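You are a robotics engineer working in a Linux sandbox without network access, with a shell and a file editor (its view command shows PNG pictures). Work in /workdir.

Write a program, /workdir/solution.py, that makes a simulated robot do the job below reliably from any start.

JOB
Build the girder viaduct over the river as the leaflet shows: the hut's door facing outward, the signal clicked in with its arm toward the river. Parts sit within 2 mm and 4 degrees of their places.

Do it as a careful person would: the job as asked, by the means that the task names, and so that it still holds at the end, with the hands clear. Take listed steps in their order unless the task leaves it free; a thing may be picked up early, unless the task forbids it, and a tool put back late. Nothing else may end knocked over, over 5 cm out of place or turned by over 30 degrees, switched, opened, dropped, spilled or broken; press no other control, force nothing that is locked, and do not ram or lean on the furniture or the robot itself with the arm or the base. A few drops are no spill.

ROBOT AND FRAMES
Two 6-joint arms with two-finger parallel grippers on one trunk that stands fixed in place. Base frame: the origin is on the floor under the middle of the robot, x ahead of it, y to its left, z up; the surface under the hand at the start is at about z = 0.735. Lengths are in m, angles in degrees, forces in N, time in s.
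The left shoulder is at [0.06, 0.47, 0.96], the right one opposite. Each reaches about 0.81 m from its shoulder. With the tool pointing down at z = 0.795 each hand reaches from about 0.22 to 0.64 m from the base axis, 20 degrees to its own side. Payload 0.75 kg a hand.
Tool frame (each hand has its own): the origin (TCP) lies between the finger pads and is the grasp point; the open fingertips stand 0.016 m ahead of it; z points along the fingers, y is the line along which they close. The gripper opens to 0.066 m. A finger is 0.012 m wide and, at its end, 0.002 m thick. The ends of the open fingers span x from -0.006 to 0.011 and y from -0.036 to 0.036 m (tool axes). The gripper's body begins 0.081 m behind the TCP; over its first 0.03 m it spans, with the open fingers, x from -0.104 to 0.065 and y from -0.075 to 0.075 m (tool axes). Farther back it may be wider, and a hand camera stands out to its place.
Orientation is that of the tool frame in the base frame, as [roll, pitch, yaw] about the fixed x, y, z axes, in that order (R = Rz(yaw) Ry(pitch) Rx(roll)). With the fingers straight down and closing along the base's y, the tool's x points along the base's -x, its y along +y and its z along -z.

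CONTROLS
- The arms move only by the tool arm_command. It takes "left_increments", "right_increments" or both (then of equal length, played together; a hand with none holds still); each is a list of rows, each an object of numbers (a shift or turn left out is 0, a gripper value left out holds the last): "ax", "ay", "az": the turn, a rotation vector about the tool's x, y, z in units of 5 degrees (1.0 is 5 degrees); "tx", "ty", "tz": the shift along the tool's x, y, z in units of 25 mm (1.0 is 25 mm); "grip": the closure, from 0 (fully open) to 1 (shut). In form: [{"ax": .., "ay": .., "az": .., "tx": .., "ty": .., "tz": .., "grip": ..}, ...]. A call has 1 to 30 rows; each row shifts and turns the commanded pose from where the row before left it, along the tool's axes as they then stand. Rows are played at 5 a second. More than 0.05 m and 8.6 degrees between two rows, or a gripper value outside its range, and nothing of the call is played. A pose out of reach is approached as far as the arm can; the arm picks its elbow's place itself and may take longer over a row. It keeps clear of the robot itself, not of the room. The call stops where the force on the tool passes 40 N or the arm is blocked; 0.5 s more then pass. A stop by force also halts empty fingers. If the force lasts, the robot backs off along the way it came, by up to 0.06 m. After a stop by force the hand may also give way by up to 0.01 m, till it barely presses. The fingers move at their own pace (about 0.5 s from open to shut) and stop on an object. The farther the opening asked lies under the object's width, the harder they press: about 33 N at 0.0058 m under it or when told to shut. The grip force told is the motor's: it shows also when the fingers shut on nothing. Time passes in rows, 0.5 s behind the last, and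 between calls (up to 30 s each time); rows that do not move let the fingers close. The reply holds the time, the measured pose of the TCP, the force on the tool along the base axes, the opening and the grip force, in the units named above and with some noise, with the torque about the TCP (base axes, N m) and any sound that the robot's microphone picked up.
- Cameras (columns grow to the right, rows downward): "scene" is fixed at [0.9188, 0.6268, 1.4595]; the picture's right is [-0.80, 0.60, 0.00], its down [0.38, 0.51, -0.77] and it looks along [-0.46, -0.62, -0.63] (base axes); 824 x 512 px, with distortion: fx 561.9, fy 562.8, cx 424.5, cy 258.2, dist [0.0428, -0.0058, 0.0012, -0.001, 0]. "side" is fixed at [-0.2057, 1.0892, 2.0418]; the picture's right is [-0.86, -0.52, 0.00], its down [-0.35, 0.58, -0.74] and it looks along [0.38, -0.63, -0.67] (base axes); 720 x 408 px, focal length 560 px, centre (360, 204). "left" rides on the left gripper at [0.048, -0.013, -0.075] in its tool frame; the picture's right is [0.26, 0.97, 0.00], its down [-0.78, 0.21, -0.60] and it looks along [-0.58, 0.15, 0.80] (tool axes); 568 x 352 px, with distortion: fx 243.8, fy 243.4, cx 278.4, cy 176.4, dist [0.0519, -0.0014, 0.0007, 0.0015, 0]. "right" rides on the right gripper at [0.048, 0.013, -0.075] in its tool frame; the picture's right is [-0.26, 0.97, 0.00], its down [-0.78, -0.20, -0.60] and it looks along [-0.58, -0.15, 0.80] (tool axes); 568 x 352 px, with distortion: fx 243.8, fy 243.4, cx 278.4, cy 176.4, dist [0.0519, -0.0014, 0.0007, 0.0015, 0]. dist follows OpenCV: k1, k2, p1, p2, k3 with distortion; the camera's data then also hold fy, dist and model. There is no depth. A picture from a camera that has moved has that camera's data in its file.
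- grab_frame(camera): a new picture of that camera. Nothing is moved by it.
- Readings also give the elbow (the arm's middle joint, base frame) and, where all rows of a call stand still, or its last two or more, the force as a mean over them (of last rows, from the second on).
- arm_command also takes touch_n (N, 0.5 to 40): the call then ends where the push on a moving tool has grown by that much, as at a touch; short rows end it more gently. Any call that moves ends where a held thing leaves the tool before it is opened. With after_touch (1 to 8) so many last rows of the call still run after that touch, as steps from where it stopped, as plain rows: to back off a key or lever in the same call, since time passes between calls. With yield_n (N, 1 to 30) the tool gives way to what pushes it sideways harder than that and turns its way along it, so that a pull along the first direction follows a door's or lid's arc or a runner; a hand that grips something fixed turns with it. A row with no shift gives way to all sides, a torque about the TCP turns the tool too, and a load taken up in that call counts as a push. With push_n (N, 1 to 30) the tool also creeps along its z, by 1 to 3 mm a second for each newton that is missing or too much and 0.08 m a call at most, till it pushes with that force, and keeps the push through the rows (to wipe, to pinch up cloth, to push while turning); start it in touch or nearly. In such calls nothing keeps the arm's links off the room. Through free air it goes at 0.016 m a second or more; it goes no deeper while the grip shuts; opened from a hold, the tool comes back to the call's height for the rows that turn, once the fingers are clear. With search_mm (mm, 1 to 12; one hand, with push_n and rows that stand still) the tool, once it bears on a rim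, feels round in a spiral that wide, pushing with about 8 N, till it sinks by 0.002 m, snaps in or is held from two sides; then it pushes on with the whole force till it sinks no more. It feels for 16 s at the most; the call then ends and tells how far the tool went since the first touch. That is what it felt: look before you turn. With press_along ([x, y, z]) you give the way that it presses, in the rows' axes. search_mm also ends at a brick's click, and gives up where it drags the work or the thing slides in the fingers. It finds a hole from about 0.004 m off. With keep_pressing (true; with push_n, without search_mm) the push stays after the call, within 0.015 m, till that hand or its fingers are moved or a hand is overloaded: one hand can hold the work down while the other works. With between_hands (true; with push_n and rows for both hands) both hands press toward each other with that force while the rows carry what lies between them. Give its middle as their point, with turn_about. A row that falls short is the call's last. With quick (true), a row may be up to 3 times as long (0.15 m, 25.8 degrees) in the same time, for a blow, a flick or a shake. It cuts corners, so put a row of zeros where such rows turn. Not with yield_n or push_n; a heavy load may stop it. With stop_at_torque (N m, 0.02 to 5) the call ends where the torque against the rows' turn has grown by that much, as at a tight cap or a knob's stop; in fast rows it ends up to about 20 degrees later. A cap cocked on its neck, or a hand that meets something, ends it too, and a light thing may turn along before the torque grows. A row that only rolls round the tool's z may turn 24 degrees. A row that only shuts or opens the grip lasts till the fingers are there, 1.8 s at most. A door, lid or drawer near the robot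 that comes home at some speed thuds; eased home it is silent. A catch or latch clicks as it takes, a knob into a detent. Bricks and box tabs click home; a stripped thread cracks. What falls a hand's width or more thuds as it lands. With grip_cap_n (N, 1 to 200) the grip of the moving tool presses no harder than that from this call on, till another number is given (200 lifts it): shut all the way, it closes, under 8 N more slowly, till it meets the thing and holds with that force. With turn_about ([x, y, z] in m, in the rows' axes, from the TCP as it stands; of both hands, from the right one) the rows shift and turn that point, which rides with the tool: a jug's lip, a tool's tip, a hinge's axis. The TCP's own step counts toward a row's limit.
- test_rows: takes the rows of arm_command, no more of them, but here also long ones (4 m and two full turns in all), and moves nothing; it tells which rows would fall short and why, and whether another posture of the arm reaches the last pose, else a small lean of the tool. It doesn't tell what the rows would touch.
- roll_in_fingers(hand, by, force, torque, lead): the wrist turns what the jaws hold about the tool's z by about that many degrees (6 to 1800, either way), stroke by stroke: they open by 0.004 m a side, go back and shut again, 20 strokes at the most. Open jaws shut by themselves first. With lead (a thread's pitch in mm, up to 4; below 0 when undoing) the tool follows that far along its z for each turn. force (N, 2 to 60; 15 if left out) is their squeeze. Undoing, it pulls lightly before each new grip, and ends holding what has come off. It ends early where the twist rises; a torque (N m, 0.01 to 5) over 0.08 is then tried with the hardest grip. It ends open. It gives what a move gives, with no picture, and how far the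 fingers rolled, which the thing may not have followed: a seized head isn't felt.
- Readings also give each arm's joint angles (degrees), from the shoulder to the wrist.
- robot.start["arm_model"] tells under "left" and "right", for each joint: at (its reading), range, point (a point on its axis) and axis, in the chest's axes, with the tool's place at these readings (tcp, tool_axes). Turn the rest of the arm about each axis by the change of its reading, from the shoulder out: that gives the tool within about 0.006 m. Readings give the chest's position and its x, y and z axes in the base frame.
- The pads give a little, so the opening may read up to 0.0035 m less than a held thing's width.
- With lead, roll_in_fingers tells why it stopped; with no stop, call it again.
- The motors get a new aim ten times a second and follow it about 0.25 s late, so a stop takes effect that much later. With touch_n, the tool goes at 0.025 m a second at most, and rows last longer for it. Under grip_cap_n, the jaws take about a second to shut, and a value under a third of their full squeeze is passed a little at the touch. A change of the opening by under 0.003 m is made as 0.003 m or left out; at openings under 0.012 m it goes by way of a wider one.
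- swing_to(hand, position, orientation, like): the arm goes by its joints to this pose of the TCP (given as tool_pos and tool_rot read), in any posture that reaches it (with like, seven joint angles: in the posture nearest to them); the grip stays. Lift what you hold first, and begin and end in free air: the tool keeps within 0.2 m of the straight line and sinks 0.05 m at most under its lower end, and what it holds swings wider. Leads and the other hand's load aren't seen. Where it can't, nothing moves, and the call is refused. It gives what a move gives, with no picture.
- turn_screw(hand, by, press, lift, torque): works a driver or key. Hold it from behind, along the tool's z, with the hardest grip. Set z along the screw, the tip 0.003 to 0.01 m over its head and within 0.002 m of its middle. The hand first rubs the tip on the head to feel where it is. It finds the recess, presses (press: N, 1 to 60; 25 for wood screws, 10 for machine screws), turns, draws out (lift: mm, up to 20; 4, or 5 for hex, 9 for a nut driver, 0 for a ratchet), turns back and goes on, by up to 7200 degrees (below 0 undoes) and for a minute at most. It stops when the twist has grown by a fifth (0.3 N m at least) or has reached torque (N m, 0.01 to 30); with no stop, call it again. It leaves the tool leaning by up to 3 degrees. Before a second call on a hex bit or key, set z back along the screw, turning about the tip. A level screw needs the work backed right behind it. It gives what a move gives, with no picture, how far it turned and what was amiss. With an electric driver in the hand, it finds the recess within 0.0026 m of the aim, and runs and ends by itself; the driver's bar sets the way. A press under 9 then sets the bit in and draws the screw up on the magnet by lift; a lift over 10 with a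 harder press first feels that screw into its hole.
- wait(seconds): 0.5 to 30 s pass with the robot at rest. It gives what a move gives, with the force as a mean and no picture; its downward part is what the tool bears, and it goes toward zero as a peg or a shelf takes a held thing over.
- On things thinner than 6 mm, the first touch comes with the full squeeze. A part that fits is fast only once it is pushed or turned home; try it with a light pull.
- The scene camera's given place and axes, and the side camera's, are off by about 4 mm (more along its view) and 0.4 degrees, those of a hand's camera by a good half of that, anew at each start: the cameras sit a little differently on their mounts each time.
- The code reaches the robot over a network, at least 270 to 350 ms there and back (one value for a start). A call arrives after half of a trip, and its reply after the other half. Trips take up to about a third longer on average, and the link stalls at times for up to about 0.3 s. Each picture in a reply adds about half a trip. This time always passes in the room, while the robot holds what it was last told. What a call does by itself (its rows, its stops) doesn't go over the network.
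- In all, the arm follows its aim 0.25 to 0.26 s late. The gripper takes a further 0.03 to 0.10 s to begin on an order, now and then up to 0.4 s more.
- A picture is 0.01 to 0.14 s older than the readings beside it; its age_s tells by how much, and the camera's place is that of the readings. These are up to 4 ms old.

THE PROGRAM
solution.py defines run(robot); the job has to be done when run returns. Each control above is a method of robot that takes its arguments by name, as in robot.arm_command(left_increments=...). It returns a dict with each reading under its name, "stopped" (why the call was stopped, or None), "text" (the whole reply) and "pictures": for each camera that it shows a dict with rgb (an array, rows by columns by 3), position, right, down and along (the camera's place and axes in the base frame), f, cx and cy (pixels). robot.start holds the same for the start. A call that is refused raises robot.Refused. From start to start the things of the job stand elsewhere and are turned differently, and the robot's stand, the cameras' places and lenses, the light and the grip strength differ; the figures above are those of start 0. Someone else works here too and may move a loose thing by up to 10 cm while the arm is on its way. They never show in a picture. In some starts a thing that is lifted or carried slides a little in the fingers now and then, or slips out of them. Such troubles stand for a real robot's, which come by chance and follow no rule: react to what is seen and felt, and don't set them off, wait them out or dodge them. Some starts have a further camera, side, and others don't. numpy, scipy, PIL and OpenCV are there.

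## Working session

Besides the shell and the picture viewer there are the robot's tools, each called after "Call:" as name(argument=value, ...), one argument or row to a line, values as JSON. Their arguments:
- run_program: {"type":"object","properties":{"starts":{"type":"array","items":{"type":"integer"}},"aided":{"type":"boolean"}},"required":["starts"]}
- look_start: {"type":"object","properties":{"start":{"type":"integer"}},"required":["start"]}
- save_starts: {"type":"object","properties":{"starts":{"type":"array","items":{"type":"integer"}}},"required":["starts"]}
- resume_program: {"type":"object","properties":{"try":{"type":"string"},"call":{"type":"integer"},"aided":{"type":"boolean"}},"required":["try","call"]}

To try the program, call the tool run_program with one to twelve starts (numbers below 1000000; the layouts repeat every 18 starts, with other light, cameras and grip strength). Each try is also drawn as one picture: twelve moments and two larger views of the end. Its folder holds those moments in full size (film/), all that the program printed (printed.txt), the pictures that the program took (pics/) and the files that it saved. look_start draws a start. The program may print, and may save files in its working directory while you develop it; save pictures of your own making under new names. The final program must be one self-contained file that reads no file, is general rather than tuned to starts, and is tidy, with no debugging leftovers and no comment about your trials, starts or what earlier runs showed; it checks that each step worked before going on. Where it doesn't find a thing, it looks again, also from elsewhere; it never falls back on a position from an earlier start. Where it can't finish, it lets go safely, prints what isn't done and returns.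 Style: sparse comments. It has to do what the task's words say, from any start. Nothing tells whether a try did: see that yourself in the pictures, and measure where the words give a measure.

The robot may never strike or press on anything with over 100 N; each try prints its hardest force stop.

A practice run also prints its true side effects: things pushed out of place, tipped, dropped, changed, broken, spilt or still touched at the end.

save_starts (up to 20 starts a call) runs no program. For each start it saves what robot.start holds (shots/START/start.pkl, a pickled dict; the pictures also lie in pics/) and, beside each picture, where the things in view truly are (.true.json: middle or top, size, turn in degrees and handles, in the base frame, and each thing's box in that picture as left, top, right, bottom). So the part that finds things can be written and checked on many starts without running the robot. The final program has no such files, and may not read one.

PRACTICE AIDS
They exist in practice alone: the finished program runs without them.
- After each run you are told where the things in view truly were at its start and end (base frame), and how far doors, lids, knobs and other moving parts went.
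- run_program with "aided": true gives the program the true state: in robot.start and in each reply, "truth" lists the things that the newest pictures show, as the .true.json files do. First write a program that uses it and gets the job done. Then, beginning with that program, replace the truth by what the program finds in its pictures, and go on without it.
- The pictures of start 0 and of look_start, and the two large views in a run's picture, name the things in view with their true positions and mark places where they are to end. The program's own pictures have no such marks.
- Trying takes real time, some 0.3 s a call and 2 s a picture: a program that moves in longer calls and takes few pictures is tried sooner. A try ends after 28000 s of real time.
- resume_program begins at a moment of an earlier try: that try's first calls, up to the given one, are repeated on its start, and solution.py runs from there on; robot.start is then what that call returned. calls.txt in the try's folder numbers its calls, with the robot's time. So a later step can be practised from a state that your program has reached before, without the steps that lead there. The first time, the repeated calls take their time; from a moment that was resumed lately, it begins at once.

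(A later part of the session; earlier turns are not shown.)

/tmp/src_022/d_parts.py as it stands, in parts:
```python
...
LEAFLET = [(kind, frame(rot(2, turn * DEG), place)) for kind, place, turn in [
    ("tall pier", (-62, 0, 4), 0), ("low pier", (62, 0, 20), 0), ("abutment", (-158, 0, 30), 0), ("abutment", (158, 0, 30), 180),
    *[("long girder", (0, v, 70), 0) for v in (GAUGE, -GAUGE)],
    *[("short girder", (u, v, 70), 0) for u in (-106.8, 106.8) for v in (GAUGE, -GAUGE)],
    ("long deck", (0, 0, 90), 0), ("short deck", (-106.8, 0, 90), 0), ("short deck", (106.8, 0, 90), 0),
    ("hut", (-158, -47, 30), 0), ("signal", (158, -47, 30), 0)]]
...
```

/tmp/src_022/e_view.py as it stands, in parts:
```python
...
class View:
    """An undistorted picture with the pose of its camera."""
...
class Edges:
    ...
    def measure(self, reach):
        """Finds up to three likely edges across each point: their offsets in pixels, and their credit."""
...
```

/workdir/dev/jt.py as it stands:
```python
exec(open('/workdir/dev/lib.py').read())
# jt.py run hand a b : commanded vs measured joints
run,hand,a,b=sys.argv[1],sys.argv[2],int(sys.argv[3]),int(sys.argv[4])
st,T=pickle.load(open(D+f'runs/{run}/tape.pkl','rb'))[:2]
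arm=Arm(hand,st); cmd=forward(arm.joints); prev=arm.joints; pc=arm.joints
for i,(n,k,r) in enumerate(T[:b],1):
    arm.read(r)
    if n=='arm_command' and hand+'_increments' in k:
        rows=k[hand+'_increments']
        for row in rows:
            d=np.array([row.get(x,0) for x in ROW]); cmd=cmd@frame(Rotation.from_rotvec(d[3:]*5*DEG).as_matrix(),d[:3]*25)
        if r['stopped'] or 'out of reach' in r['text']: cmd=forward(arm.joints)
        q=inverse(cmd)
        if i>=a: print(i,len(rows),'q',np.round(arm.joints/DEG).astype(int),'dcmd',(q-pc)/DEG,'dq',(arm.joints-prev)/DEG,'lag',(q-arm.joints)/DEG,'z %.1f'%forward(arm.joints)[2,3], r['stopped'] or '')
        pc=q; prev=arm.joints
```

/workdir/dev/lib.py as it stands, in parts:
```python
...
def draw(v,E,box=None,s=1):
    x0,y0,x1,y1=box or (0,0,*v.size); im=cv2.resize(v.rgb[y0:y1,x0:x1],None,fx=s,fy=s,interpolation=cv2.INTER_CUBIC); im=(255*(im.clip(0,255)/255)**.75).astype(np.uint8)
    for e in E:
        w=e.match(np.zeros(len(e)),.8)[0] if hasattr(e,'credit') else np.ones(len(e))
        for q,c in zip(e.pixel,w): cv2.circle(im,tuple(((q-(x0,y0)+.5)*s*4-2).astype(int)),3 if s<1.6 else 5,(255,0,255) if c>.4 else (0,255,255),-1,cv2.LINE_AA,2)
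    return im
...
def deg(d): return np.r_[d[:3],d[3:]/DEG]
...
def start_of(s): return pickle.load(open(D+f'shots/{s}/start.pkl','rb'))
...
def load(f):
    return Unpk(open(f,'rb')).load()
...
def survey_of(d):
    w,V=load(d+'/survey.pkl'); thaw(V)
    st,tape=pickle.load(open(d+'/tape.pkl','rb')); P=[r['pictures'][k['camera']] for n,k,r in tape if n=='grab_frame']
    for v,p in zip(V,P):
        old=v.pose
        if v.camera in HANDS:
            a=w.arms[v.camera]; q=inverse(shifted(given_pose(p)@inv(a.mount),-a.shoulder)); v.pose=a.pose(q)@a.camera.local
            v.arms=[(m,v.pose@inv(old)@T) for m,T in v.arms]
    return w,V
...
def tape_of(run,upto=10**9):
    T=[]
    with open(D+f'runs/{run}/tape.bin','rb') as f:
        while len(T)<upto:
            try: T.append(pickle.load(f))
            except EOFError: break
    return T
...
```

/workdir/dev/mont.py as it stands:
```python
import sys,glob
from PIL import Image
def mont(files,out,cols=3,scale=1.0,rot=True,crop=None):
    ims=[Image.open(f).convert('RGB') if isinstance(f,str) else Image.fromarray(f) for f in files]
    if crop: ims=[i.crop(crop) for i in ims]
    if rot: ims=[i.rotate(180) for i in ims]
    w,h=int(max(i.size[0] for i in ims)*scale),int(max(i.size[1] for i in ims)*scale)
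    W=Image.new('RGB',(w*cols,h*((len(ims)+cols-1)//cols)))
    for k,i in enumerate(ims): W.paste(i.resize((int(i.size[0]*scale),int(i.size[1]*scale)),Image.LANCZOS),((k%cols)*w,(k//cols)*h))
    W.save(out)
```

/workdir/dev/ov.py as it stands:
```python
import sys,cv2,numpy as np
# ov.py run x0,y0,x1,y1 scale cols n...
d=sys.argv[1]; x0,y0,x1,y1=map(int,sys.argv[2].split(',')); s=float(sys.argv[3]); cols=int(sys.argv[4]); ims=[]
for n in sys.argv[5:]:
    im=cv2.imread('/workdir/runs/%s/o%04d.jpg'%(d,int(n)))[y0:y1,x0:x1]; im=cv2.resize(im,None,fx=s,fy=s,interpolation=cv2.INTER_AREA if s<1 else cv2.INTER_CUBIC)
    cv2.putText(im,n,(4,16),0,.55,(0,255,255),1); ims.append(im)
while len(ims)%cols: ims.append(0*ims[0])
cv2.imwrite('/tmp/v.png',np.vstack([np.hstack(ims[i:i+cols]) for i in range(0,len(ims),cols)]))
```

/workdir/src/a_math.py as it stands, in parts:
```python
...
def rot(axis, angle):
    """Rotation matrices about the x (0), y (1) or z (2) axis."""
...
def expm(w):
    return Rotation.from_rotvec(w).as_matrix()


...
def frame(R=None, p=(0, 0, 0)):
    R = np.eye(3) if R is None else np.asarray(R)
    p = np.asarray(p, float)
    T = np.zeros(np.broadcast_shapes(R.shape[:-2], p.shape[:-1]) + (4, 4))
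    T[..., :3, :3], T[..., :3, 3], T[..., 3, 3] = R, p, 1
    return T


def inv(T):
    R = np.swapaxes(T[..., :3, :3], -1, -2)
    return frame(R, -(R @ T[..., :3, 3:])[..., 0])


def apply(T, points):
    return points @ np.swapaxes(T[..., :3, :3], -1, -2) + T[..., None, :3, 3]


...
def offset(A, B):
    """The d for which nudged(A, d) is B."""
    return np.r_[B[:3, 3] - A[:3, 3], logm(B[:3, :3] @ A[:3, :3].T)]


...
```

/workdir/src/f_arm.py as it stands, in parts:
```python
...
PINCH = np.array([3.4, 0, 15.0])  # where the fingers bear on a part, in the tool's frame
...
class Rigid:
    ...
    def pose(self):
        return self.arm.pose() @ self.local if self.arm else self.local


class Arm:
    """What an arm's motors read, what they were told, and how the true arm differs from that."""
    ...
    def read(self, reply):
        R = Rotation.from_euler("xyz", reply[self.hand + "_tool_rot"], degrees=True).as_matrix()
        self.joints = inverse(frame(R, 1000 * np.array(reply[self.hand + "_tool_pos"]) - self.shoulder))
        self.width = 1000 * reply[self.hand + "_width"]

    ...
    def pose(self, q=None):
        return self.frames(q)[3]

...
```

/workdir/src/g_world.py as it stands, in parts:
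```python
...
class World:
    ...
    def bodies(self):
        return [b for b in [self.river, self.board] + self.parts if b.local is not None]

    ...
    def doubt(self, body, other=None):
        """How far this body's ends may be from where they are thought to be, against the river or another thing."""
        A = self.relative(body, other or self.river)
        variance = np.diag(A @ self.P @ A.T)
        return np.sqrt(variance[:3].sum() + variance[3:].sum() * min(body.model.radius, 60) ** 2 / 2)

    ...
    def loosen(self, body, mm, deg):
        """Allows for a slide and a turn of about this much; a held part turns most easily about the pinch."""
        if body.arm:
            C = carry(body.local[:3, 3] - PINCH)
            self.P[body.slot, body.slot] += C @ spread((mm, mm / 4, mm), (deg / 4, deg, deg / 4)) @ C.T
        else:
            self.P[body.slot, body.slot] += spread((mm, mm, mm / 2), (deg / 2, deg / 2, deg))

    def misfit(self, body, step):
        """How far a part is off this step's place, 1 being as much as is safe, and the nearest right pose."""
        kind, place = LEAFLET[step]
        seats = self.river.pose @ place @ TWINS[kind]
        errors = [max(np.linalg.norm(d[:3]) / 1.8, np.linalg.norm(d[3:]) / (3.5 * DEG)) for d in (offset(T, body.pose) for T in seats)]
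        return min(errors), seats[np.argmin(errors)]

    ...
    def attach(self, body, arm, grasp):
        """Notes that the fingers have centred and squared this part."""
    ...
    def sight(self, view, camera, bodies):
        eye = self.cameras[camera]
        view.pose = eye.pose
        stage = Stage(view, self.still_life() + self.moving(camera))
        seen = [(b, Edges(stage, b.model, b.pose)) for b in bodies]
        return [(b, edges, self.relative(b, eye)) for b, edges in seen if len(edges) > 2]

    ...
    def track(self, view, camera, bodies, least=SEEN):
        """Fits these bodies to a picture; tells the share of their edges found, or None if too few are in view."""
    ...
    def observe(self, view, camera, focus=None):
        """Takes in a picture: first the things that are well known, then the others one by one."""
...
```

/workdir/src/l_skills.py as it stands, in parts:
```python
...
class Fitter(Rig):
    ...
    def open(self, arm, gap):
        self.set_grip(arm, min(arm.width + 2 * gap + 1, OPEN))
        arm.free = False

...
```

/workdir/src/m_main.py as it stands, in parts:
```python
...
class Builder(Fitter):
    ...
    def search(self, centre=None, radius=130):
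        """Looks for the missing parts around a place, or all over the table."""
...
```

```bash
cd /workdir; sed -i "s/^    arm.read(r)$/    if n=='grab_frame': continue\n    arm.read(r)/" dev/jt.py; python dev/jt.py 024_start32 left 537 610 | cut -c1-200
```

```text
539 15 q [ -36   63   21  -11   86 -121] dcmd [ -0.53   4.85 -10.89   1.12   5.5   -0.2 ] dq [-0.06  5.12 -8.93  1.1   4.69  0.  ] lag [-0.5  -0.13 -2.41  0.47  1.03 -0.58] z -84.6 
540 14 q [ -36   64   20  -10   87 -121] dcmd [-0.17  1.83 -3.97  0.61  2.12 -0.9 ] dq [-0.25  0.65 -1.27  0.78  0.54 -0.77] lag [-0.42  1.05 -5.1   0.3   2.61 -0.72] z -85.2 
541 1 q [ -36   63   22  -10   85 -121] dcmd [-0.03 -1.96  4.43 -0.01 -2.45  0.4 ] dq [ 0.02 -0.91  2.6  -0.06 -1.59  0.23] lag [-0.47  0.01 -3.27  0.35  1.75 -0.54] z -89.3 
542 1 q [ -36   63   23  -10   85 -121] dcmd [-0.08 -0.57  1.45  0.01 -0.88  0.07] dq [-0.05 -0.19  0.48  0.04 -0.36  0.09] lag [-0.49 -0.37 -2.3   0.31  1.23 -0.56] z -89.8 
543 2 q [ -36   62   26  -10   83 -121] dcmd [-0.07 -1.04  2.86 -0.01 -1.8   0.25] dq [-0.03 -0.97  2.82 -0.06 -1.76  0.2 ] lag [-0.52 -0.44 -2.26  0.37  1.19 -0.52] z -94.5 
544 3 q [ -36   61   28  -10   81 -121] dcmd [-0.12 -0.62  2.66 -0.02 -2.02  0.23] dq [-0.28 -0.56  2.42  0.05 -1.96  0.04] lag [-0.36 -0.5  -2.02  0.3   1.12 -0.33] z -101.3 
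547 3 q [ -36   60   32  -10   79 -120] dcmd [ 0.01 -0.87  3.69 -0.08 -2.78  0.5 ] dq [-0.02 -1.23  3.84 -0.12 -2.71  0.45] lag [-0.33 -0.13 -2.17  0.33  1.05 -0.28] z -108.6 
548 2 q [ -36   60   33  -10   78 -120] dcmd [ 0.01 -0.01  1.18 -0.04 -1.15  0.21] dq [-0.04 -0.13  0.67 -0.03 -0.72  0.25] lag [-0.29 -0.01 -1.67  0.32  0.62 -0.32] z -110.6 
549 21 q [ -36   67   11  -10   92 -122] dcmd [  0.29   6.82 -19.69   0.16  13.13  -1.97] dq [  0.47   6.75 -21.36   0.08  13.79  -1.87] lag [-0.47  0.06  0.    0.41 -0.03 -0.42] z -68.9 
552 12 q [ -36   67   14  -10   91 -122] dcmd [ 0.02  1.36  0.   -0.03  0.78 -0.39] dq [ 0.01 -0.23  3.15  0.03 -0.95 -0.21] lag [-0.46  1.65 -3.15  0.35  1.7  -0.61] z -83.8 
553 2 q [ -36   68   14  -10   91 -122] dcmd [-0.06  0.45  0.    0.01 -0.45  0.01] dq [-0.03  1.03 -0.88  0.03  0.19 -0.09] lag [-0.49  1.08 -2.27  0.33  1.05 -0.5 ] z -90.1 
554 1 q [ -36   69   11  -10   92 -122] dcmd [-0.09  0.14  0.    0.01 -0.15 -0.06] dq [-0.07  1.21 -2.27  0.    1.03 -0.25] lag [-0.51  0.    0.    0.34 -0.12 -0.31] z -91.0 
555 1 q [ -36   69   11  -10   92 -123] dcmd [-0.05 -1.    2.64  0.01 -1.63  0.23] dq [-0.14  0.62  0.   -0.01 -0.2  -0.12] lag [-0.42 -1.61  2.64  0.36 -1.55  0.04] z -97.6 
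556 2 q [ -36   66   21  -10   86 -122] dcmd [ 0.   -2.04  4.98 -0.01 -2.89  0.5 ] dq [-0.02 -3.44  9.96  0.03 -5.54  0.75] lag [-0.41 -0.21 -2.33  0.32  1.1  -0.2 ] z -113.9 
559 1 q [ -36   66   20  -10   86 -122] dcmd [-0.11  0.03 -0.06  0.02  0.01 -0.11] dq [-0.01  0.29 -0.8  -0.02  0.36 -0.1 ] lag [-0.5  -0.47 -1.6   0.36  0.75 -0.21] z -112.7 
560 1 q [ -36   66   20  -10   87 -122] dcmd [-0.12 -0.03  0.5   0.01 -0.48 -0.03] dq [-0.02  0.02 -0.28  0.04  0.01 -0.16] lag [-0.6  -0.53 -0.82  0.34  0.26 -0.09] z -111.4 
561 2 q [ -36   66   21  -10   86 -122] dcmd [-0.14 -0.07  1.12  0.01 -1.06  0.04] dq [-0.08 -0.33  0.99 -0.03 -0.81  0.04] lag [-0.66 -0.27 -0.7   0.37  0.01 -0.09] z -113.1 
562 3 q [ -36   65   23  -10   84 -122] dcmd [-0.05 -0.44  2.22 -0.02 -1.76  0.25] dq [-0.17 -0.55  1.43  0.02 -1.49  0.38] lag [-0.55 -0.16  0.09  0.34 -0.26 -0.21] z -114.6 
563 18 q [ -36   68   16  -10   90 -122] dcmd [  0.56   2.96 -11.4    0.16   8.28  -0.65] dq [ 0.41  2.11 -7.12  0.08  5.81 -0.28] lag [-0.4   0.69 -4.19  0.42  2.21 -0.58] z -99.9 
566 15 q [ -36   66   16  -10   90 -122] dcmd [-0.04 -1.41  0.    0.27  0.17  0.21] dq [-0.02 -1.88  0.38  0.24  0.12  0.3 ] lag [-0.43  1.16 -4.57  0.46  2.26 -0.67] z -81.8 
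567 3 q [ -36   66   16  -10   89 -121] dcmd [-0.04  0.69  0.    0.01 -0.69  0.07] dq [-0.06  0.22  0.48  0.07 -1.    0.15] lag [-0.41  1.62 -5.05  0.41  2.57 -0.75] z -86.5 
568 2 q [ -36   65   19  -10   87 -121] dcmd [-0.04 -2.69  6.45  0.01 -3.71  0.57] dq [-0.06 -0.76  3.05 -0.06 -1.98  0.25] lag [-0.4  -0.31 -1.65  0.48  0.83 -0.42] z -94.6 
569 1 q [ -36   64   23  -10   86 -121] dcmd [-0.01 -1.11  2.3  -0.01 -1.17  0.18] dq [-0.06 -1.06  3.23  0.04 -1.65  0.31] lag [-0.34 -0.36 -2.58  0.43  1.3  -0.56] z -100.7 
570 1 q [ -36   64   22  -10   86 -121] dcmd [-0.06 -0.08  0.64  0.   -0.56  0.03] dq [-0.01  0.4  -0.88  0.03  0.26 -0.1 ] lag [-0.39 -0.84 -1.05  0.41  0.49 -0.42] z -100.1 
573 4 q [ -36   63   26  -10   83 -121] dcmd [-0.15 -0.96  4.1  -0.02 -3.12  0.37] dq [-0.06 -1.15  4.13 -0.08 -3.09  0.45] lag [-0.48 -0.66 -1.08  0.47  0.45 -0.51] z -109.7 
574 2 q [ -36   63   28  -10   81 -121] dcmd [-0.13 -0.27  1.48 -0.   -1.21  0.07] dq [-0.04 -0.37  1.75  0.   -1.4   0.  ] lag [-0.58 -0.56 -1.35  0.46  0.64 -0.44] z -115.0 
575 1 q [ -36   63   28  -10   81 -120] dcmd [-0.14 -0.13  0.67  0.01 -0.56 -0.05] dq [-0.02 -0.15  0.36 -0.   -0.41  0.11] lag [-0.7  -0.54 -1.03  0.47  0.49 -0.61] z -115.2 
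576 2 q [ -36   62   29  -10   80 -120] dcmd [-0.13 -0.46  1.95 -0.02 -1.5   0.12] dq [-0.01 -0.57  1.28 -0.06 -1.04  0.21] lag [-0.82 -0.43 -0.36  0.51  0.04 -0.7 ] z -115.8 
577 9 q [ -36   64   18   -9   89 -122] dcmd [  0.45   5.37 -17.6    0.71  12.94  -2.26] dq [ -0.03   1.95 -11.16   0.63   9.12  -2.09] lag [-0.34  3.   -6.8   0.59  3.87 -0.87] z -78.0 
580 14 q [ -36   67   12  -10   92 -122] dcmd [ 0.32 -0.45  0.   -1.18 -0.46  1.25] dq [ 0.49  2.5  -5.83 -0.92  3.14  0.55] lag [-0.5   0.05 -0.97  0.32  0.26 -0.17] z -73.2 
585 20 q [ -34   56   37  -17   77 -117] dcmd [  1.89  -9.98  25.18  -7.05 -14.69   4.26] dq [  1.57 -10.4   25.13  -7.24 -14.69   4.61] lag [-0.18  0.48 -0.92  0.51  0.26 -0.52] z -91.2 
586 1 q [ -34   57   36  -17   78 -117] dcmd [ 0.07  0.01 -0.33  0.01  0.33 -0.02] dq [-0.01  0.37 -1.11  0.07  0.67 -0.05] lag [-0.1   0.11 -0.14  0.45 -0.08 -0.5 ] z -89.2 
587 1 q [ -34   57   37  -17   78 -117] dcmd [ 0.1   0.17  0.   -0.03 -0.14  0.15] dq [-0.   -0.13  0.45 -0.02 -0.3   0.1 ] lag [-0.    0.41 -0.59  0.45  0.09 -0.45] z -90.2 
588 2 q [ -34   57   37  -17   77 -117] dcmd [ 0.11  0.42 -0.01 -0.04 -0.37  0.24] dq [ 0.19  0.2   0.05 -0.04 -0.41  0.26] lag [-0.08  0.63 -0.64  0.44  0.13 -0.48] z -92.4 
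589 3 q [ -34   58   37  -17   77 -117] dcmd [ 0.01  0.93 -0.06 -0.06 -0.82  0.27] dq [-0.01  1.18 -0.09 -0.   -0.52  0.12] lag [-0.06  0.38 -0.62  0.39 -0.17 -0.33] z -104.3 
594 3 q [ -34   60   34  -17   77 -117] dcmd [ 0.05  2.04 -2.46  0.02  0.41 -0.07] dq [ 0.03  2.06 -2.35  0.02  0.06 -0.06] lag [-0.04  0.37 -0.73  0.39  0.18 -0.34] z -113.0 
595 1 q [ -34   60   34  -17   77 -117] dcmd [ 0.02  0.17 -0.   -0.02 -0.16  0.08] dq [ 0.05  0.5  -0.61 -0.05  0.22  0.03] lag [-0.07  0.04 -0.12  0.42 -0.2  -0.29] z -114.9 
596 1 q [ -34   61   34  -17   77 -117] dcmd [ 0.    0.21 -0.   -0.01 -0.2   0.07] dq [-0.    0.2  -0.17  0.03 -0.09  0.1 ] lag [-0.06  0.06  0.05  0.38 -0.31 -0.32] z -116.1 
597 2 q [ -34   61   34  -17   76 -116] dcmd [ 0.    0.37 -0.01 -0.03 -0.34  0.11] dq [ 0.02  0.03  0.37 -0.05 -0.56  0.24] lag [-0.08  0.4  -0.33  0.4  -0.09 -0.45] z -118.2 
598 18 q [ -34   65   20  -16   87 -121] dcmd [ -0.56   5.09 -18.39   1.87  12.95  -4.55] dq [ -0.17   4.69 -13.89   1.73  10.53  -4.19] lag [-0.47  0.79 -4.82  0.54  2.33 -0.82] z -96.3 
603 15 q [ -34   66   13  -17   91 -121] dcmd [ 0.43  0.9  -3.93 -1.24  2.45 -0.5 ] dq [ 0.22  0.7  -6.72 -0.86  3.79 -0.86] lag [-0.26  1.   -2.03  0.15  0.98 -0.46] z -66.8 
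604 11 q [ -33   68   14  -17   91 -121] dcmd [ 0.24  1.59  0.   -0.36  0.03 -0.05] dq [ 0.45  1.55  0.63 -0.52  0.11  0.18] lag [-0.47  1.04 -2.66  0.32  0.9  -0.69] z -86.8 
605 1 q [ -34   70   11  -17   92 -122] dcmd [-0.22  0.22  0.    0.03 -0.28 -0.14] dq [-0.23  1.93 -2.66 -0.03  0.91 -0.53] lag [-0.46 -0.66  0.    0.39 -0.29 -0.3 ] z -93.2 
606 1 q [ -34   69   13  -17   91 -122] dcmd [-0.01 -0.07  0.    0.    0.06 -0.03] dq [-0.   -0.94  1.86 -0.03 -1.01  0.27] lag [-0.46  0.21 -1.86  0.41  0.79 -0.6 ] z -92.9 
607 1 q [ -34   70   11  -17   92 -122] dcmd [-0.03  0.13  0.    0.   -0.13  0.01] dq [-0.04  1.29 -1.86  0.03  0.87 -0.31] lag [-0.45 -0.96  0.    0.39 -0.2  -0.28] z -96.9 
608 2 q [ -34   68   18  -17   88 -121] dcmd [-0.09 -2.33  5.67  0.01 -3.23  0.88] dq [-0.04 -2.08  6.49  0.12 -3.69  0.95] lag [-0.5  -1.21 -0.82  0.29  0.26 -0.35] z -109.3 
```

```bash
cd /workdir; cat > /tmp/g1.py <<'E'
import glob,re
for d in sorted(glob.glob('/workdir/runs/024_*')):
    L=open(d+'/log.txt').read().split('\n'); out=[]
    for i,l in enumerate(L):
        p=l.split(None,3)
        if len(p)==4 and p[3].startswith('shut 6.') and 'girder' in ''.join(L[max(0,i-12):i]):
            plan=[x for x in L[:i] if 'PLAN' in x][-1].split(None,3)[3]
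            looks=[x.split(None,3)[3] for x in L[i+1:i+8] if ' look ' in x][:2]
            m=re.search(r'(long|short) girder +(\w) w\d+ c\[(-?\d+)',plan)
            if m and 'w7' not in plan.split('>')[0]:
                print(d[-2:],p[0].rjust(4),m.group(1)[0],m.group(2),m.group(3).rjust(3),re.search(r'tilt \d+',plan).group(0),'|',' | '.join(' '.join(x.split('moved')[1].split()[:6]) for x in looks))
E
python /tmp/g1.py
```

```text
18  307 l r -12 tilt 34 | 0.2 0.3 -0.2 -0.6 -0.1 0.0 | -0.1 0.1 0.1 -0.2 -0.1 -0.1
18  335 l r -12 tilt 31 | 1.5 -0.3 -0.2 0.7 1.6 -0.0 | 0.6 0.0 -0.6 0.2 0.9 0.1
18  423 s l  11 tilt 34 | -0.4 0.2 -0.4 -0.5 0.3 -0.0 | -0.5 -0.0 0.2 0.1 -1.1 0.3
18  583 s l  11 tilt 31 | -2.5 0.1 -0.4 -0.3 -0.9 0.2 | -0.1 -0.0 -0.2 -0.2 -0.3 0.2
18  617 s r   0 tilt 30 | -0.7 0.6 1.5 -1.7 -0.7 0.4 | -0.3 -0.4 0.6 0.8 -0.2 -0.6
18  656 s r -11 tilt 20 | -1.8 -0.2 -1.6 0.1 -1.6 -0.1 | 1.1 0.4 -2.3 -0.4 1.4 0.4
21  203 l l  36 tilt 30 | -1.7 -0.6 -1.0 0.4 -1.6 0.6 | -0.2 -0.1 -1.1 -0.4 -0.6 0.2
21  278 l l   0 tilt 20 | 1.2 0.3 -0.2 -1.4 0.4 0.2 | 0.3 -0.1 -0.6 0.2 0.9 -0.5
21  311 s l -11 tilt 0 | 2.3 -0.4 -0.3 0.7 1.4 -0.5 | 0.1 0.2 -0.9 -0.9 1.3 0.0
21  412 s r   0 tilt 20 | -0.3 0.0 0.1 0.1 -0.1 0.3 | -0.0 -0.0 0.2 0.2 0.0 -0.1
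26  253 l r   0 tilt 10 | 1.0 -1.0 -1.0 3.4 0.2 0.5 | 0.1 0.6 -2.3 -0.9 3.5 0.5
26  389 s l   0 tilt 30 | -1.0 0.3 0.1 -1.6 -0.9 0.4 | -0.0 -0.1 -0.2 0.1 -0.1 -0.2
26  432 s l   0 tilt 10 | -1.0 0.1 0.1 -0.7 -0.5 -0.4 | 0.0 0.1 0.1 -0.2 0.0 0.1
26  491 s r   0 tilt 10 | 0.5 -0.1 -0.8 0.8 0.5 -0.0 | 0.1 -0.5 -0.0 1.7 0.6 0.3
26  524 s r   0 tilt 0 | 0.3 0.3 0.8 -0.8 -1.1 -0.2 | -0.1 -0.0 0.0 0.1 0.2 0.1
28  234 l r -12 tilt 40 | -1.2 0.2 0.9 -0.7 -0.4 -0.0 | -0.1 -0.1 0.1 0.1 -0.1 -0.1
28  275 l l  24 tilt 30 | 1.1 0.1 -0.9 -0.7 3.5 -1.3 | 0.5 0.7 -0.5 -2.0 1.1 -1.2
28  347 s l   0 tilt 30 | 1.2 0.5 0.5 -1.1 1.6 -1.5 | -0.0 0.4 -0.0 -1.0 -0.0 -0.6
28  392 s l   0 tilt 20 | -0.8 0.4 1.4 -0.9 -0.3 0.1 | -0.1 0.0 -0.8 -0.2 -0.3 -0.0
28  494 s r   0 tilt 30 | -1.2 -0.1 1.1 -0.2 -0.5 0.1 | -0.0 0.1 0.2 -0.2 0.0 -0.2
28  526 s r  11 tilt 4 | 0.7 -0.0 -0.7 0.7 0.5 0.0 | 0.6 0.3 -0.7 -0.3 -0.3 0.2
29  823 l l  12 tilt 30 | 1.1 -0.0 -0.3 -0.6 0.9 -0.3 | 0.1 0.1 -0.2 -0.4 0.0 0.1
29  857 l l   0 tilt 20 | 0.4 0.1 -0.4 -0.1 1.2 -0.6 | -0.1 0.1 -0.5 -0.3 1.1 -0.3
29  894 s l   0 tilt 20 | 0.3 0.7 -0.2 -2.0 2.5 -1.4 | -0.8 0.3 0.2 -0.4 2.3 -0.6
29  940 s l   0 tilt 20 | 0.4 -0.1 -1.2 -0.1 -0.5 -0.3 | 0.3 -0.2 -0.0 0.7 0.8 0.2
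29  974 s l   0 tilt 0 | 0.9 -0.3 -0.6 0.2 0.2 0.3 | 0.6 -0.0 -0.6 -0.3 2.7 -0.5
29 1012 s l  11 tilt 34 | -1.5 0.2 1.0 -0.1 -0.4 0.3 | -0.1 -0.0 -0.1 -0.2 -0.2 0.1
29 1070 s l  22 tilt 31 | -2.3 0.3 -0.9 -1.2 -1.3 0.8 | 0.0 -0.0 -0.3 -0.2 -0.1 0.4
31  205 l l   0 tilt 20 | 1.3 0.3 -0.1 -0.9 -0.4 -0.9 | 0.4 0.4 -0.4 -1.3 0.3 -0.5
31  241 l l   0 tilt 10 | 0.3 0.5 0.2 -1.7 0.7 -0.8 | 0.4 0.2 -0.4 -0.7 -0.0 -0.1
31  268 s l   0 tilt 0 | 0.5 0.2 -0.3 -1.3 0.4 -0.4 | -0.1 0.2 -0.0 -0.3 0.2 0.1
31  301 s l   0 tilt 0 | 0.3 0.2 -0.4 -1.0 0.4 -0.0 | 0.1 -0.1 -0.2 0.3 0.4 -0.0
31  336 s r   0 tilt 20 | -0.6 0.2 -1.3 0.3 -1.2 -0.3 | -0.0 0.1 -0.3 0.1 -0.0 0.0
31  370 s r   0 tilt 10 | 0.5 -0.7 0.4 2.1 -1.3 0.2 | 0.2 -0.2 -0.4 0.7 1.1 0.4
32  237 l l   0 tilt 20 | 0.9 0.1 -0.3 -0.6 0.1 -0.6 | 0.4 0.1 -0.4 -0.3 -0.1 -0.2
32  272 l l  50 tilt 30 | 2.3 0.0 -1.7 -0.5 1.8 -0.1 | 0.1 -0.2 -0.2 0.0 0.0 -0.1
32  422 s l   0 tilt 0 | 0.2 0.9 -0.0 -2.8 -0.7 0.2 | -0.2 0.4 0.4 -0.7 -0.1 -0.2
32  454 s l   0 tilt 10 | 0.1 0.4 0.4 -0.9 -0.6 -0.1 | 0.2 0.1 -0.6 -0.4 1.0 -0.2
32  491 s l   0 tilt 30 | 0.2 0.8 0.3 -2.1 -0.6 -1.2 | 0.0 0.3 -0.1 -0.6 2.2 -0.9
32  532 s l  22 tilt 20 | 1.5 -0.7 -0.8 1.6 3.5 -0.4 | 1.4 -0.3 -1.5 0.5 2.1 -0.1
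33  226 l r   0 tilt 20 | 1.0 -0.1 -0.4 0.9 1.2 0.1 | -0.0 0.0 -0.9 0.2 1.8 0.3
33  299 l r -50 tilt 30 | -1.4 0.3 -1.1 -0.3 -1.7 -0.2 | -0.2 0.2 -0.1 -0.2 -0.3 -0.1
33  382 s l   0 tilt 30 | -0.0 -0.1 -0.1 0.1 1.6 -0.6 | 0.0 0.2 0.0 -0.3 -0.2 -0.3
33  417 s l   0 tilt 10 | 1.1 0.4 -0.3 -1.9 1.1 -0.4 | 0.2 0.3 -0.3 -0.7 0.7 -0.2
33  450 s r   0 tilt 10 | -0.8 -0.3 0.8 0.5 -0.1 -0.0 | 0.2 0.3 -0.3 -0.9 0.3 0.1
33  484 s r   0 tilt 0 | 0.5 0.1 -0.5 0.2 0.7 0.1 | 0.1 -0.5 -0.1 1.6 0.1 -0.1
35  227 l l   0 tilt 19 | 1.7 -0.1 -0.6 -0.2 1.2 -0.3 | -0.5 0.0 -1.2 -0.9 -1.3 0.2
35  337 l l   0 tilt 40 | 0.2 0.4 0.7 -1.8 0.6 0.4 | 0.1 0.0 -0.2 -0.3 0.1 0.2
35  367 l l  12 tilt 20 | 1.0 0.6 -0.6 -2.3 0.3 -0.9 | 0.7 0.4 -0.9 -1.4 0.8 -0.7
35  393 s l   0 tilt 20 | 1.3 0.4 -0.4 -2.2 0.6 -0.4 | 1.2 0.4 0.3 -0.6 4.8 -1.4
35  482 s l   0 tilt 20 | -0.6 0.4 0.6 -1.2 -0.9 -0.0 | 0.3 -0.1 -0.3 0.0 0.5 0.2
35  516 s r   0 tilt 40 | -1.0 -0.1 0.9 0.2 -0.5 -0.5 | -0.3 -0.0 -0.1 -0.1 -0.4 -0.2
35  729 s r -11 tilt 20 | 1.4 0.2 -0.4 0.0 -0.6 -0.3 | 0.3 -0.0 -0.4 0.0 2.6 0.2
```

```bash
cd /workdir; python dev/ov.py 024_start32 430,0,700,420 1.5 3 422 425 535 2>&1 | tail -1; ls runs/024_start32/o04[12]* runs/024_start32/o05[23]* | xargs -n1 basename | tr '\n' ' '; cat src/c_solids.py | sed -n 1,145p
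```

```text
TypeError: 'NoneType' object is not subscriptable
o0414.jpg o0417.jpg o0425.jpg o0428.jpg o0520.jpg o0524.jpg o0527.jpg o0535.jpg o0538.jpg 

# ---------------------------------------------------------------- solid models

CORNERS = np.array(list(itertools.product((0, 1), repeat=3)))
FACES = np.array([(0, 1, 3, 2), (4, 6, 7, 5), (0, 4, 5, 1), (2, 3, 7, 6), (0, 2, 6, 4), (1, 5, 7, 3)])
EDGES = np.array([(a, a | bit) for bit in (4, 2, 1) for a in range(8) if not a & bit])


def box(x, y, z):
    """Corners of a box; a plain number stands for a width centred on 0."""
    spans = [sorted(s) if np.ndim(s) else (-s / 2, s / 2) for s in (x, y, z)]
    return np.array([[spans[k][c[k]] for k in range(3)] for c in CORNERS], float)


def loft(x0, y0, z0, x1, y1, z1):
    """A solid between two level rectangles."""
    v = box(x0, y0, (z0, z0))
    v[1::2] = box(x1, y1, (z1, z1))[1::2]
    return v


def about(centre, width):
    return centre - width / 2, centre + width / 2


def planes_of(solids):
    quads = solids[:, FACES]
    n = unit(np.cross(quads[:, :, 2] - quads[:, :, 0], quads[:, :, 3] - quads[:, :, 1]))
    middle = quads.mean(2)
    n *= np.sign(((middle - solids.mean(1)[:, None]) * n).sum(-1))[..., None]
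    return n, (n * middle).sum(-1)


class Model:
    """A union of six-faced convex solids, each given as (corners, material[, has edges worth tracking])."""

    def __init__(self, pieces, step=1.5):
        self.solids = np.array([p[0] for p in pieces])
        self.material = np.array([MATERIALS.index(p[1]) for p in pieces])
        self.normals, self.offsets = planes_of(self.solids)
        self.low, self.high = self.solids.min((0, 1)), self.solids.max((0, 1))
        self.middle = (self.low + self.high) / 2
        self.radius = np.linalg.norm(self.high - self.middle)
        self.step = step
        self.sample_edges([len(p) < 3 or p[2] for p in pieces])
        self.sample_faces()

    def inside(self, points):
        """The material at each point, or -1."""
        out = np.full(len(points), -1)
        for n, d, m in zip(self.normals, self.offsets, self.material):
            out[(points @ n.T < d).all(1)] = m
        return out

    def sample_edges(self, tracked):
        rows = []
        for s in np.nonzero(tracked)[0]:
            for a, b in EDGES:
                length = np.linalg.norm(self.solids[s, a] - self.solids[s, b])
                count = int(length / self.step) if length > 2.4 else 0
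                rows += [(s, a, b, (k + 0.5) / count, k, min(k + 0.5, count - k - 0.5) * length / count)
                         for k in range(count)]
        rows = np.array(rows, float).reshape(-1, 6)
        s, a, b = rows[:, :3].astype(int).T
        A, B = self.solids[s, a], self.solids[s, b]
        points, along = A + (B - A) * rows[:, 3:4], unit(B - A)
        u = unit(np.cross(along, np.eye(3)[np.abs(along).argmin(1)]))
        turn = (np.arange(24) + 0.5) * np.pi / 12
        ring = u[:, None] * np.cos(turn)[:, None] + np.cross(along, u)[:, None] * np.sin(turn)[:, None]
        around = np.array([self.inside((points[:, None] + r * ring).reshape(-1, 3)) for r in (0.1, 0.8, 2.5)]).reshape(3, -1, 24)
        filled = (around >= 0).sum(2)
        mixed = np.where(around < 0, 99, around).min(2) != around.max(2)
        shows = mixed | (np.abs(filled - 12) > 1)
        keep = (filled[0] > 0) & (filled[0] < 24) & shows[0] & (mixed[1] | shows[2])  # a thin ledge hardly shows
        key = np.round(points / (0.6 * self.step)) @ (1, 1e3, 1e6) + np.abs(along).argmax(1) / 4
        keep = np.nonzero(keep)[0]
        keep = np.sort(keep[np.unique(key[keep], return_index=True)[1]])
        self.source = rows[keep]
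        self.points, self.along = points[keep], along[keep]
        self.rank, self.to_end = rows[keep, 4].astype(int), rows[keep, 5]
        self.line = np.unique(rows[keep, :3] @ (64, 8, 1), return_inverse=True)[1]

    def sample_faces(self):
        rng = np.random.default_rng(0)
        quads = self.solids[:, FACES].reshape(-1, 4, 3)
        area = np.linalg.norm(np.cross(quads[:, 2] - quads[:, 0], quads[:, 3] - quads[:, 1]), axis=1)
        face = rng.choice(len(quads), 2500, p=area / area.sum())
        q, (a, b) = quads[face], rng.random((2, 2500, 1))
        points = (q[:, 0] * (1 - a) + q[:, 1] * a) * (1 - b) + (q[:, 3] * (1 - a) + q[:, 2] * a) * b
        normal = self.normals.reshape(-1, 3)[face]
        outer = np.nonzero(self.inside(points + 0.1 * normal) < 0)[0][:900]
        self.skin, self.skin_normal = points[outer], normal[outer]
        self.skin_material = self.material[face[outer] // 6]


class Stage:
    """Posed models as one camera sees them, perhaps added to another stage; casts rays through pixels."""

    def __init__(self, view, posed, backdrop=None):
        self.view = view
        world = inv(view.pose)
        rows = []
        for model, T in posed:
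            T = world @ T
            normals = model.normals @ T[:3, :3].T
            rows.append((apply(T, model.solids), normals, model.offsets + normals @ T[:3, 3], model.material))
        solids, normals, offsets, material = map(np.concatenate, zip(*rows))
        z = solids[..., 2:]
        near = z.min((1, 2)) < 1
        xy = solids[..., :2] / np.maximum(z, 1e-3)
        low, high = xy.min(1), xy.max(1)
        low[near], high[near] = -9, 9
        keep = (z.max((1, 2)) > 1) & (low < 1.5).all(1) & (high > -1.5).all(1)
        self.tables = [np.float32(table[keep]) for table in (low, high, normals, offsets, material)]
        if backdrop:
            self.tables = [np.concatenate(pair) for pair in zip(self.tables, backdrop.tables)]
        self.low, self.high, self.normals, self.offsets, material = self.tables
        self.material = np.r_[material, -1].astype(int)

    def cast(self, pixels):
        """For each pixel the depth, the solid and the face that it shows (solid -1: none)."""
        rays = self.view.rays(pixels).astype(np.float32)
        x, y = rays[:, :1], rays[:, 1:2]
        some = np.nonzero(((self.high >= rays[:, :2].min(0, initial=9)) & (self.low <= rays[:, :2].max(0, initial=-9))).all(1))[0]
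        low, high = self.low[some].T, self.high[some].T
        i, s = np.nonzero((x >= low[0]) & (x <= high[0]) & (y >= low[1]) & (y <= high[1]))
        s = some[s]
        slope = np.einsum("nfk,nk->nf", self.normals[s], rays[i]) + np.float32(1e-9)
        t = self.offsets[s] / slope
        entry = np.where(slope < 0, t, -1e9)
        face = entry.argmax(1)
        entry = entry[np.arange(len(s)), face]
        hit = np.nonzero((entry < np.where(slope > 0, t, 1e9).min(1)) & (entry > 1))[0]
        hit = hit[np.argsort(-entry[hit])]
        depth, solid, side = np.full(len(rays), 1e5), np.full(len(rays), -1), np.zeros(len(rays), int)
        depth[i[hit]], solid[i[hit]], side[i[hit]] = entry[hit], s[hit], face[hit]
        return depth, solid, side

    def tones(self, solid, side):
        """The expected tone of these faces, lit from above; zero where nothing is modelled."""
        tone = TONES[self.material[solid]].copy()
        if len(self.normals):
            tone[:, 0] += SIDE_SHADE * (1 - np.maximum(self.normals[solid, side] @ self.view.pose[2, :3], 0))
        return tone * (solid >= 0)[:, None]
```

```bash
cd /workdir; cp -r src /tmp/src_024; cat > dev/gird.py <<'E'
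exec(open('/workdir/dev/lib.py').read())
import re,copy
def episodes(run,kinds):
    L=[l.split(None,3) for l in open(D+f'runs/{run}/log.txt')]; L=[(int(p[0]),p[3].strip()) for p in L if len(p)==4 and p[0].isdigit()]
    marks=[i for i,(c,t) in enumerate(L) if t.startswith('dumped')]
    for a,b in zip(marks,marks[1:]):
        seg=L[a:b]; txt=[t for c,t in seg]; plans=[t for t in txt if t.startswith('PLAN')]
        if len(plans)==2 and not any(t.startswith(('TROUBLE','suspect')) for t in txt) and any(k in plans[0] for k in kinds):
            yield dict(run=run,dump=L[a][1].split()[1],c0=L[a][0],step=int(re.search(r'\[(\d+)\]',plans[0]).group(1)),plan=plans[1],
                       hand={'l':'left','r':'right'}[re.search(r' (\w) w\d',plans[0]).group(1)],
                       shut=[c for c,t in seg if t.startswith('shut')][0],done=[c for c,t in seg if t.startswith('IN ')][0],
                       pecks=int([t for t in txt if t.startswith('IN ')][0].split('after')[1].split()[0]))
def gather(run,kinds):
    T=tape_of(run); out=[]
    for e in episodes(run,kinds):
        e['tape']=[(i,)+T[i-1][:3] for i in range(e['c0']+1,e['done']+8)]; out.append(e)
    return out
if __name__=='__main__':
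    E=[]
    for d in sorted(glob.glob(D+'runs/024_*')): E+=gather(os.path.basename(d),['girder'])
    pickle.dump(E,open('/tmp/gird.pkl','wb')); print(len(E),[e['pecks'] for e in E])
E
python dev/gird.py; ls -la /tmp/gird.pkl; df -h /tmp /workdir | tail -2
```

```text
46 [1, 6, 1, 1, 4, 1, 1, 3, 1, 1, 4, 4, 1, 1, 1, 1, 4, 1, 1, 1, 2, 1, 3, 8, 2, 1, 1, 1, 1, 2, 1, 1, 1, 2, 4, 5, 1, 1, 1, 1, 2, 1, 4, 1, 13, 1]
-rw-r--r-- 1 agent agent 280580215 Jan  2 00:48 /tmp/gird.pkl
/dev/vda        252G   12G   71G  14% /
/dev/vda        252G   12G   71G  14% /
```

```bash
cd /workdir; cat > /tmp/g2.py <<'E'
exec(open('/workdir/dev/lib.py').read())
LOG=lambda *a:None
E=pickle.load(open('/tmp/gird.pkl','rb')); ims=[]; rows=[]
for e in E:
    rig=load(D+f"runs/{e['run']}/{e['dump']}.pkl"); w=rig.world; arm=w.arms[e['hand']]; kind,place=LEAFLET[e['step']]
    body=None; first=None; n_look=0; last=None
    pre=[t for t in e['tape'] if t[0]<e['shut']]
    # body: the nearest loose one to the tool at the shut
    a2=Arm(e['hand'],start_of(0)); a2.bias=arm.bias; a2.base=arm.base; a2.shoulder=arm.shoulder; a2.read([t for t in e['tape'] if t[0]==e['shut']][0][3])
    body=min([b for b in w.parts if b.kind==kind and b.step is None],key=lambda b:np.linalg.norm((inv(b.pose)@a2.pose())[1:3,3]-(0,25))+0.2*abs((inv(b.pose)@a2.pose())[0,3]))
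    for i,n,k,r in e['tape']:
        if i>e['done']: break
        if n!='grab_frame': w.read(r)
        else:
            v=View(r['pictures'][k['camera']]); cam=k['camera']
            if i<e['shut']:
                w.loosen(body,1,1.5); w.observe(v,cam,body); rest=deg(offset(frame(rot(2,np.arctan2(*(inv(w.river.pose)@body.pose)[[1,0],0]))),inv(w.river.pose)@body.pose))
            else:
                firm=[b for b in w.bodies() if not b.arm and w.doubt(b)<1]; w.track(v,cam,firm)
                if first is None: first=draw(v,[x.measure(2.5) for _,x,_ in w.sight(v,cam,[body])],(215,0,350,215),3); cv2.putText(first,e['run'][-2:]+' '+str(i),(3,15),0,.5,(255,255,0)); ims.append(first)
                if cam==e['hand']: last=deg(offset(w.misfit(body,e['step'])[1],body.pose))
        if i==e['shut']:
            G=inv(body.pose)@arm.pose(); s=np.sign(G[1,1]); yaw=np.cross(G[:3,1],(0,s,0)); G[:3,:3]=expm(yaw)@G[:3,:3]; G[1,3]-=apply(G,PINCH[None])[0,1]
            w.attach(body,arm,G)
    print(e['run'][-2:],e['shut'],kind[0],e['hand'][0],e['pecks'],re.search(r'c\[.*?\]',e['plan']).group(0) if (re:=__import__('re')) else 0,'rest z,r,p',rest[2:5].round(1),'seat miss',last.round(1))
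pickle.dump(ims,open('/tmp/ims.pkl','wb'))
E
python /tmp/g2.py
```

```text
18 307 l r 1 c[-11, 0, 11] rest z,r,p [ 0.3 -0.7 -0.4] seat miss [  0.7  -0.6   2.4  -0.2 -16.8  -0.6]
18 335 l r 6 c[-12, 0, 11] rest z,r,p [-0.1 -0.2 -0.1] seat miss [-0.1 -2.7  1.7 -0.9 -5.6 -0.6]
18 583 s l 1 c[10, 0, 11] rest z,r,p [-0.1  0.  -0.5] seat miss [ -0.2   2.4   0.6   1.1 -11.3  -0.1]
18 656 s r 1 c[-10, 0, 8] rest z,r,p [0.2 1.1 0.1] seat miss [ 0.5 -0.4 -2.5 -0.2 -5.   0.3]
21 203 l l 4 c[38, 0, 11] rest z,r,p [-0.1  1.1 -0.1] seat miss [-0.2  1.5 -2.9  6.5  0.5 -0.3]
21 278 l l 1 c[-2, 0, 11] rest z,r,p [ 0.3 -1.1  0.4] seat miss [-0.  -1.5  0.6 -2.1  0.8 -0.3]
21 311 s l 1 c[-13, 0, 11] rest z,r,p [-0.2  0.3 -0.4] seat miss [ 0.2 -3.2  0.9 -3.1 -0.  -0.6]
21 346 s l 3 c[0, 0, 10] rest z,r,p [ 0.1 -1.3  0.4] seat miss [-0.5 -0.   1.2 -3.2  1.2 -0.1]
21 412 s r 1 c[0, 0, 9] rest z,r,p [-0.3 -1.2 -0.3] seat miss [ 0.3 -0.9 -0.1  0.6  0.3  0.3]
21 449 s r 1 c[-1, 0, 10] rest z,r,p [-0.4 -2.3 -0.2] seat miss [-0.3 -0.6  0.6  0.5 -0.1  0.6]
26 253 l r 4 c[0, 0, 9] rest z,r,p [-0.2 -1.3 -0.1] seat miss [-0.4 -0.6 -0.3 -5.7  3.  -0.4]
26 325 l r 4 c[1, 0, 10] rest z,r,p [-0.  -1.1 -0.2] seat miss [-0.9  1.2  3.1  1.8  4.   0.5]
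26 389 s l 1 c[1, 0, 11] rest z,r,p [-0.2 -1.  -0. ] seat miss [-0.5  0.1  0.2  0.7  0.7 -0.3]
26 491 s r 1 c[0, 0, 10] rest z,r,p [ 0.1 -1.3 -0.3] seat miss [ 0.6 -0.7  1.  -1.2 -2.6 -0.2]
26 524 s r 1 c[-1, 0, 11] rest z,r,p [ 0.1 -0.1 -0.2] seat miss [-0.1 -1.   2.9  1.3  0.1  0.1]
28 234 l r 1 c[-13, 0, 12] rest z,r,p [-0.   0.5  0.2] seat miss [ 0.1 -2.2  0.8 -0.  -4.8 -0.3]
28 392 s l 4 c[-1, 0, 11] rest z,r,p [ 0.2 -1.  -0.2] seat miss [-0.5 -0.3  1.9 -0.3  0.9  0.1]
28 494 s r 1 c[1, 0, 11] rest z,r,p [ 0.  -0.2 -0.4] seat miss [-0.7 -1.1  0.7 -0.1 -0.6 -0.1]
28 526 s r 1 c[12, 0, 10] rest z,r,p [-9.  -1.5 -0.2] seat miss [-0.2 -1.3  0.4 -0.1 -4.5  0.8]
29 823 l l 1 c[10, 0, 12] rest z,r,p [ 0.4 -1.8  0. ] seat miss [ 0.6 -0.6  0.5 -1.2  0.6 -0.5]
29 857 l l 2 c[-1, 0, 11] rest z,r,p [ 0.1 -1.5  0. ] seat miss [ 0.1  0.6 -0.6  2.   0.5 -0.7]
29 974 s l 1 c[1, 0, 10] rest z,r,p [-0.2 -1.7  0. ] seat miss [ 0.3  1.8 -0.3  2.5 -0.7 -0.3]
29 1012 s l 3 c[12, 0, 11] rest z,r,p [-0.1 -0.9  0.2] seat miss [  1.2   0.4   1.8  -0.1 -15.   -0.2]
29 1070 s l 8 c[23, 0, 12] rest z,r,p [-0.4  0.8 -0.3] seat miss [ 0.7  0.9  0.   1.2 -6.5  0.3]
31 205 l l 2 c[0, 0, 11] rest z,r,p [ 0.3 -1.9  0. ] seat miss [ 0.4  1.5  0.1 -0.3 -3.3 -0.6]
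31 241 l l 1 c[-1, 0, 12] rest z,r,p [ 0.4 -1.  -0.4] seat miss [ 0.3  0.1  1.7  0.3 -2.8 -0.8]
31 268 s l 1 c[-1, 0, 10] rest z,r,p [-8.5  0.5  0.8] seat miss [ 0.3  1.   1.3  1.  -1.  -0.4]
31 301 s l 1 c[0, 0, 10] rest z,r,p [-0.2 -0.7 -0. ] seat miss [-0.1  1.1  1.9  0.8 -1.1 -0.1]
31 336 s r 1 c[-1, 0, 8] rest z,r,p [ 0.1 -1.1  0.1] seat miss [ 0.4 -0.1  0.7 -0.7  0.6 -0.4]
31 370 s r 2 c[0, 0, 12] rest z,r,p [-0.  -1.3 -0.1] seat miss [ 0.3 -1.5  0.1 -0.  -4.1  0.2]
32 237 l l 1 c[0, 0, 9] rest z,r,p [ 0.4 -3.6  0.5] seat miss [ 0.3  0.5  0.7 -0.1 -1.2 -0.5]
32 422 s l 1 c[1, 0, 10] rest z,r,p [0.1 1.5 0.2] seat miss [ 0.4  0.7  0.5 -1.  -2.8 -0.3]
32 454 s l 1 c[1, 0, 11] rest z,r,p [0.1 1.  0.1] seat miss [ 0.5 -0.   0.  -0.4  1.3  0. ]
32 491 s l 2 c[0, 0, 11] rest z,r,p [ 0.2 -0.9 -0.1] seat miss [ 0.8 -1.1  0.7 -0.8 -8.4 -0.3]
33 226 l r 4 c[1, 0, 11] rest z,r,p [ 0.2 -0.7  0.2] seat miss [-0.5 -1.3 -0.1 -1.8  1.6 -0.7]
33 299 l r 5 c[-51, 0, 10] rest z,r,p [-0.3  0.8  0.1] seat miss [-0.7 -1.1 -1.2 -3.9  1.5  0.4]
33 382 s l 1 c[0, 0, 11] rest z,r,p [-0.3 -0.3 -0.5] seat miss [-0.6 -0.5  1.   0.8 -1.  -0.5]
33 417 s l 1 c[-2, 0, 12] rest z,r,p [ 0.1  1.9 -0.4] seat miss [ 0.4  1.6  1.2  1.4 -2.5  0.1]
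33 450 s r 1 c[0, 0, 11] rest z,r,p [ 0.5  0.7 -2.1] seat miss [-0.2 -1.4  0.2  0.2 -0.5 -0.2]
33 484 s r 1 c[-1, 0, 6] rest z,r,p [ 0.2 -0.6 -0.4] seat miss [-0.8 -0.4  1.6  1.   1.7 -0.1]
34 286 l r 2 c[1, 0, 11] rest z,r,p [ 0.2 -0.3  0.1] seat miss [ 0.3  0.8  0.1  5.1 -1.8 -0.5]
35 367 l l 1 c[12, 0, 11] rest z,r,p [ 0.1 -1.7  0.3] seat miss [-0.1  0.7 -0.3  0.6 -4.  -0. ]
35 393 s l 4 c[1, 0, 10] rest z,r,p [ 0.7 -2.3  1.3] seat miss [ -0.5  -3.1   0.8 -10.7  -0.8  -0.7]
35 482 s l 1 c[0, 0, 10] rest z,r,p [ 0.6 -1.4  1.2] seat miss [-0.8  1.5  1.4  0.1  1.  -0.5]
35 516 s r 13 c[0, 0, 12] rest z,r,p [ 0.1 -0.2  0.1] seat miss [ 0.7 -0.3  0.2 -0.3  1.8 -0.3]
35 729 s r 1 c[-11, 0, 10] rest z,r,p [ 0.1 -2.1  0.7] seat miss [ 1.2  0.7 -0.3 -0.9 -0.2  0.2]
```

```bash
cd /workdir; python - <<'E'
import pickle,cv2,numpy as np
I=pickle.load(open('/tmp/ims.pkl','rb'))
sel=[I[k] for k in (5,6,11,19,23,42)]
cv2.imwrite('/tmp/v.png',np.vstack([np.hstack(sel[:3]),np.hstack(sel[3:])])[...,::-1])
E
```

```text
(no output)
```

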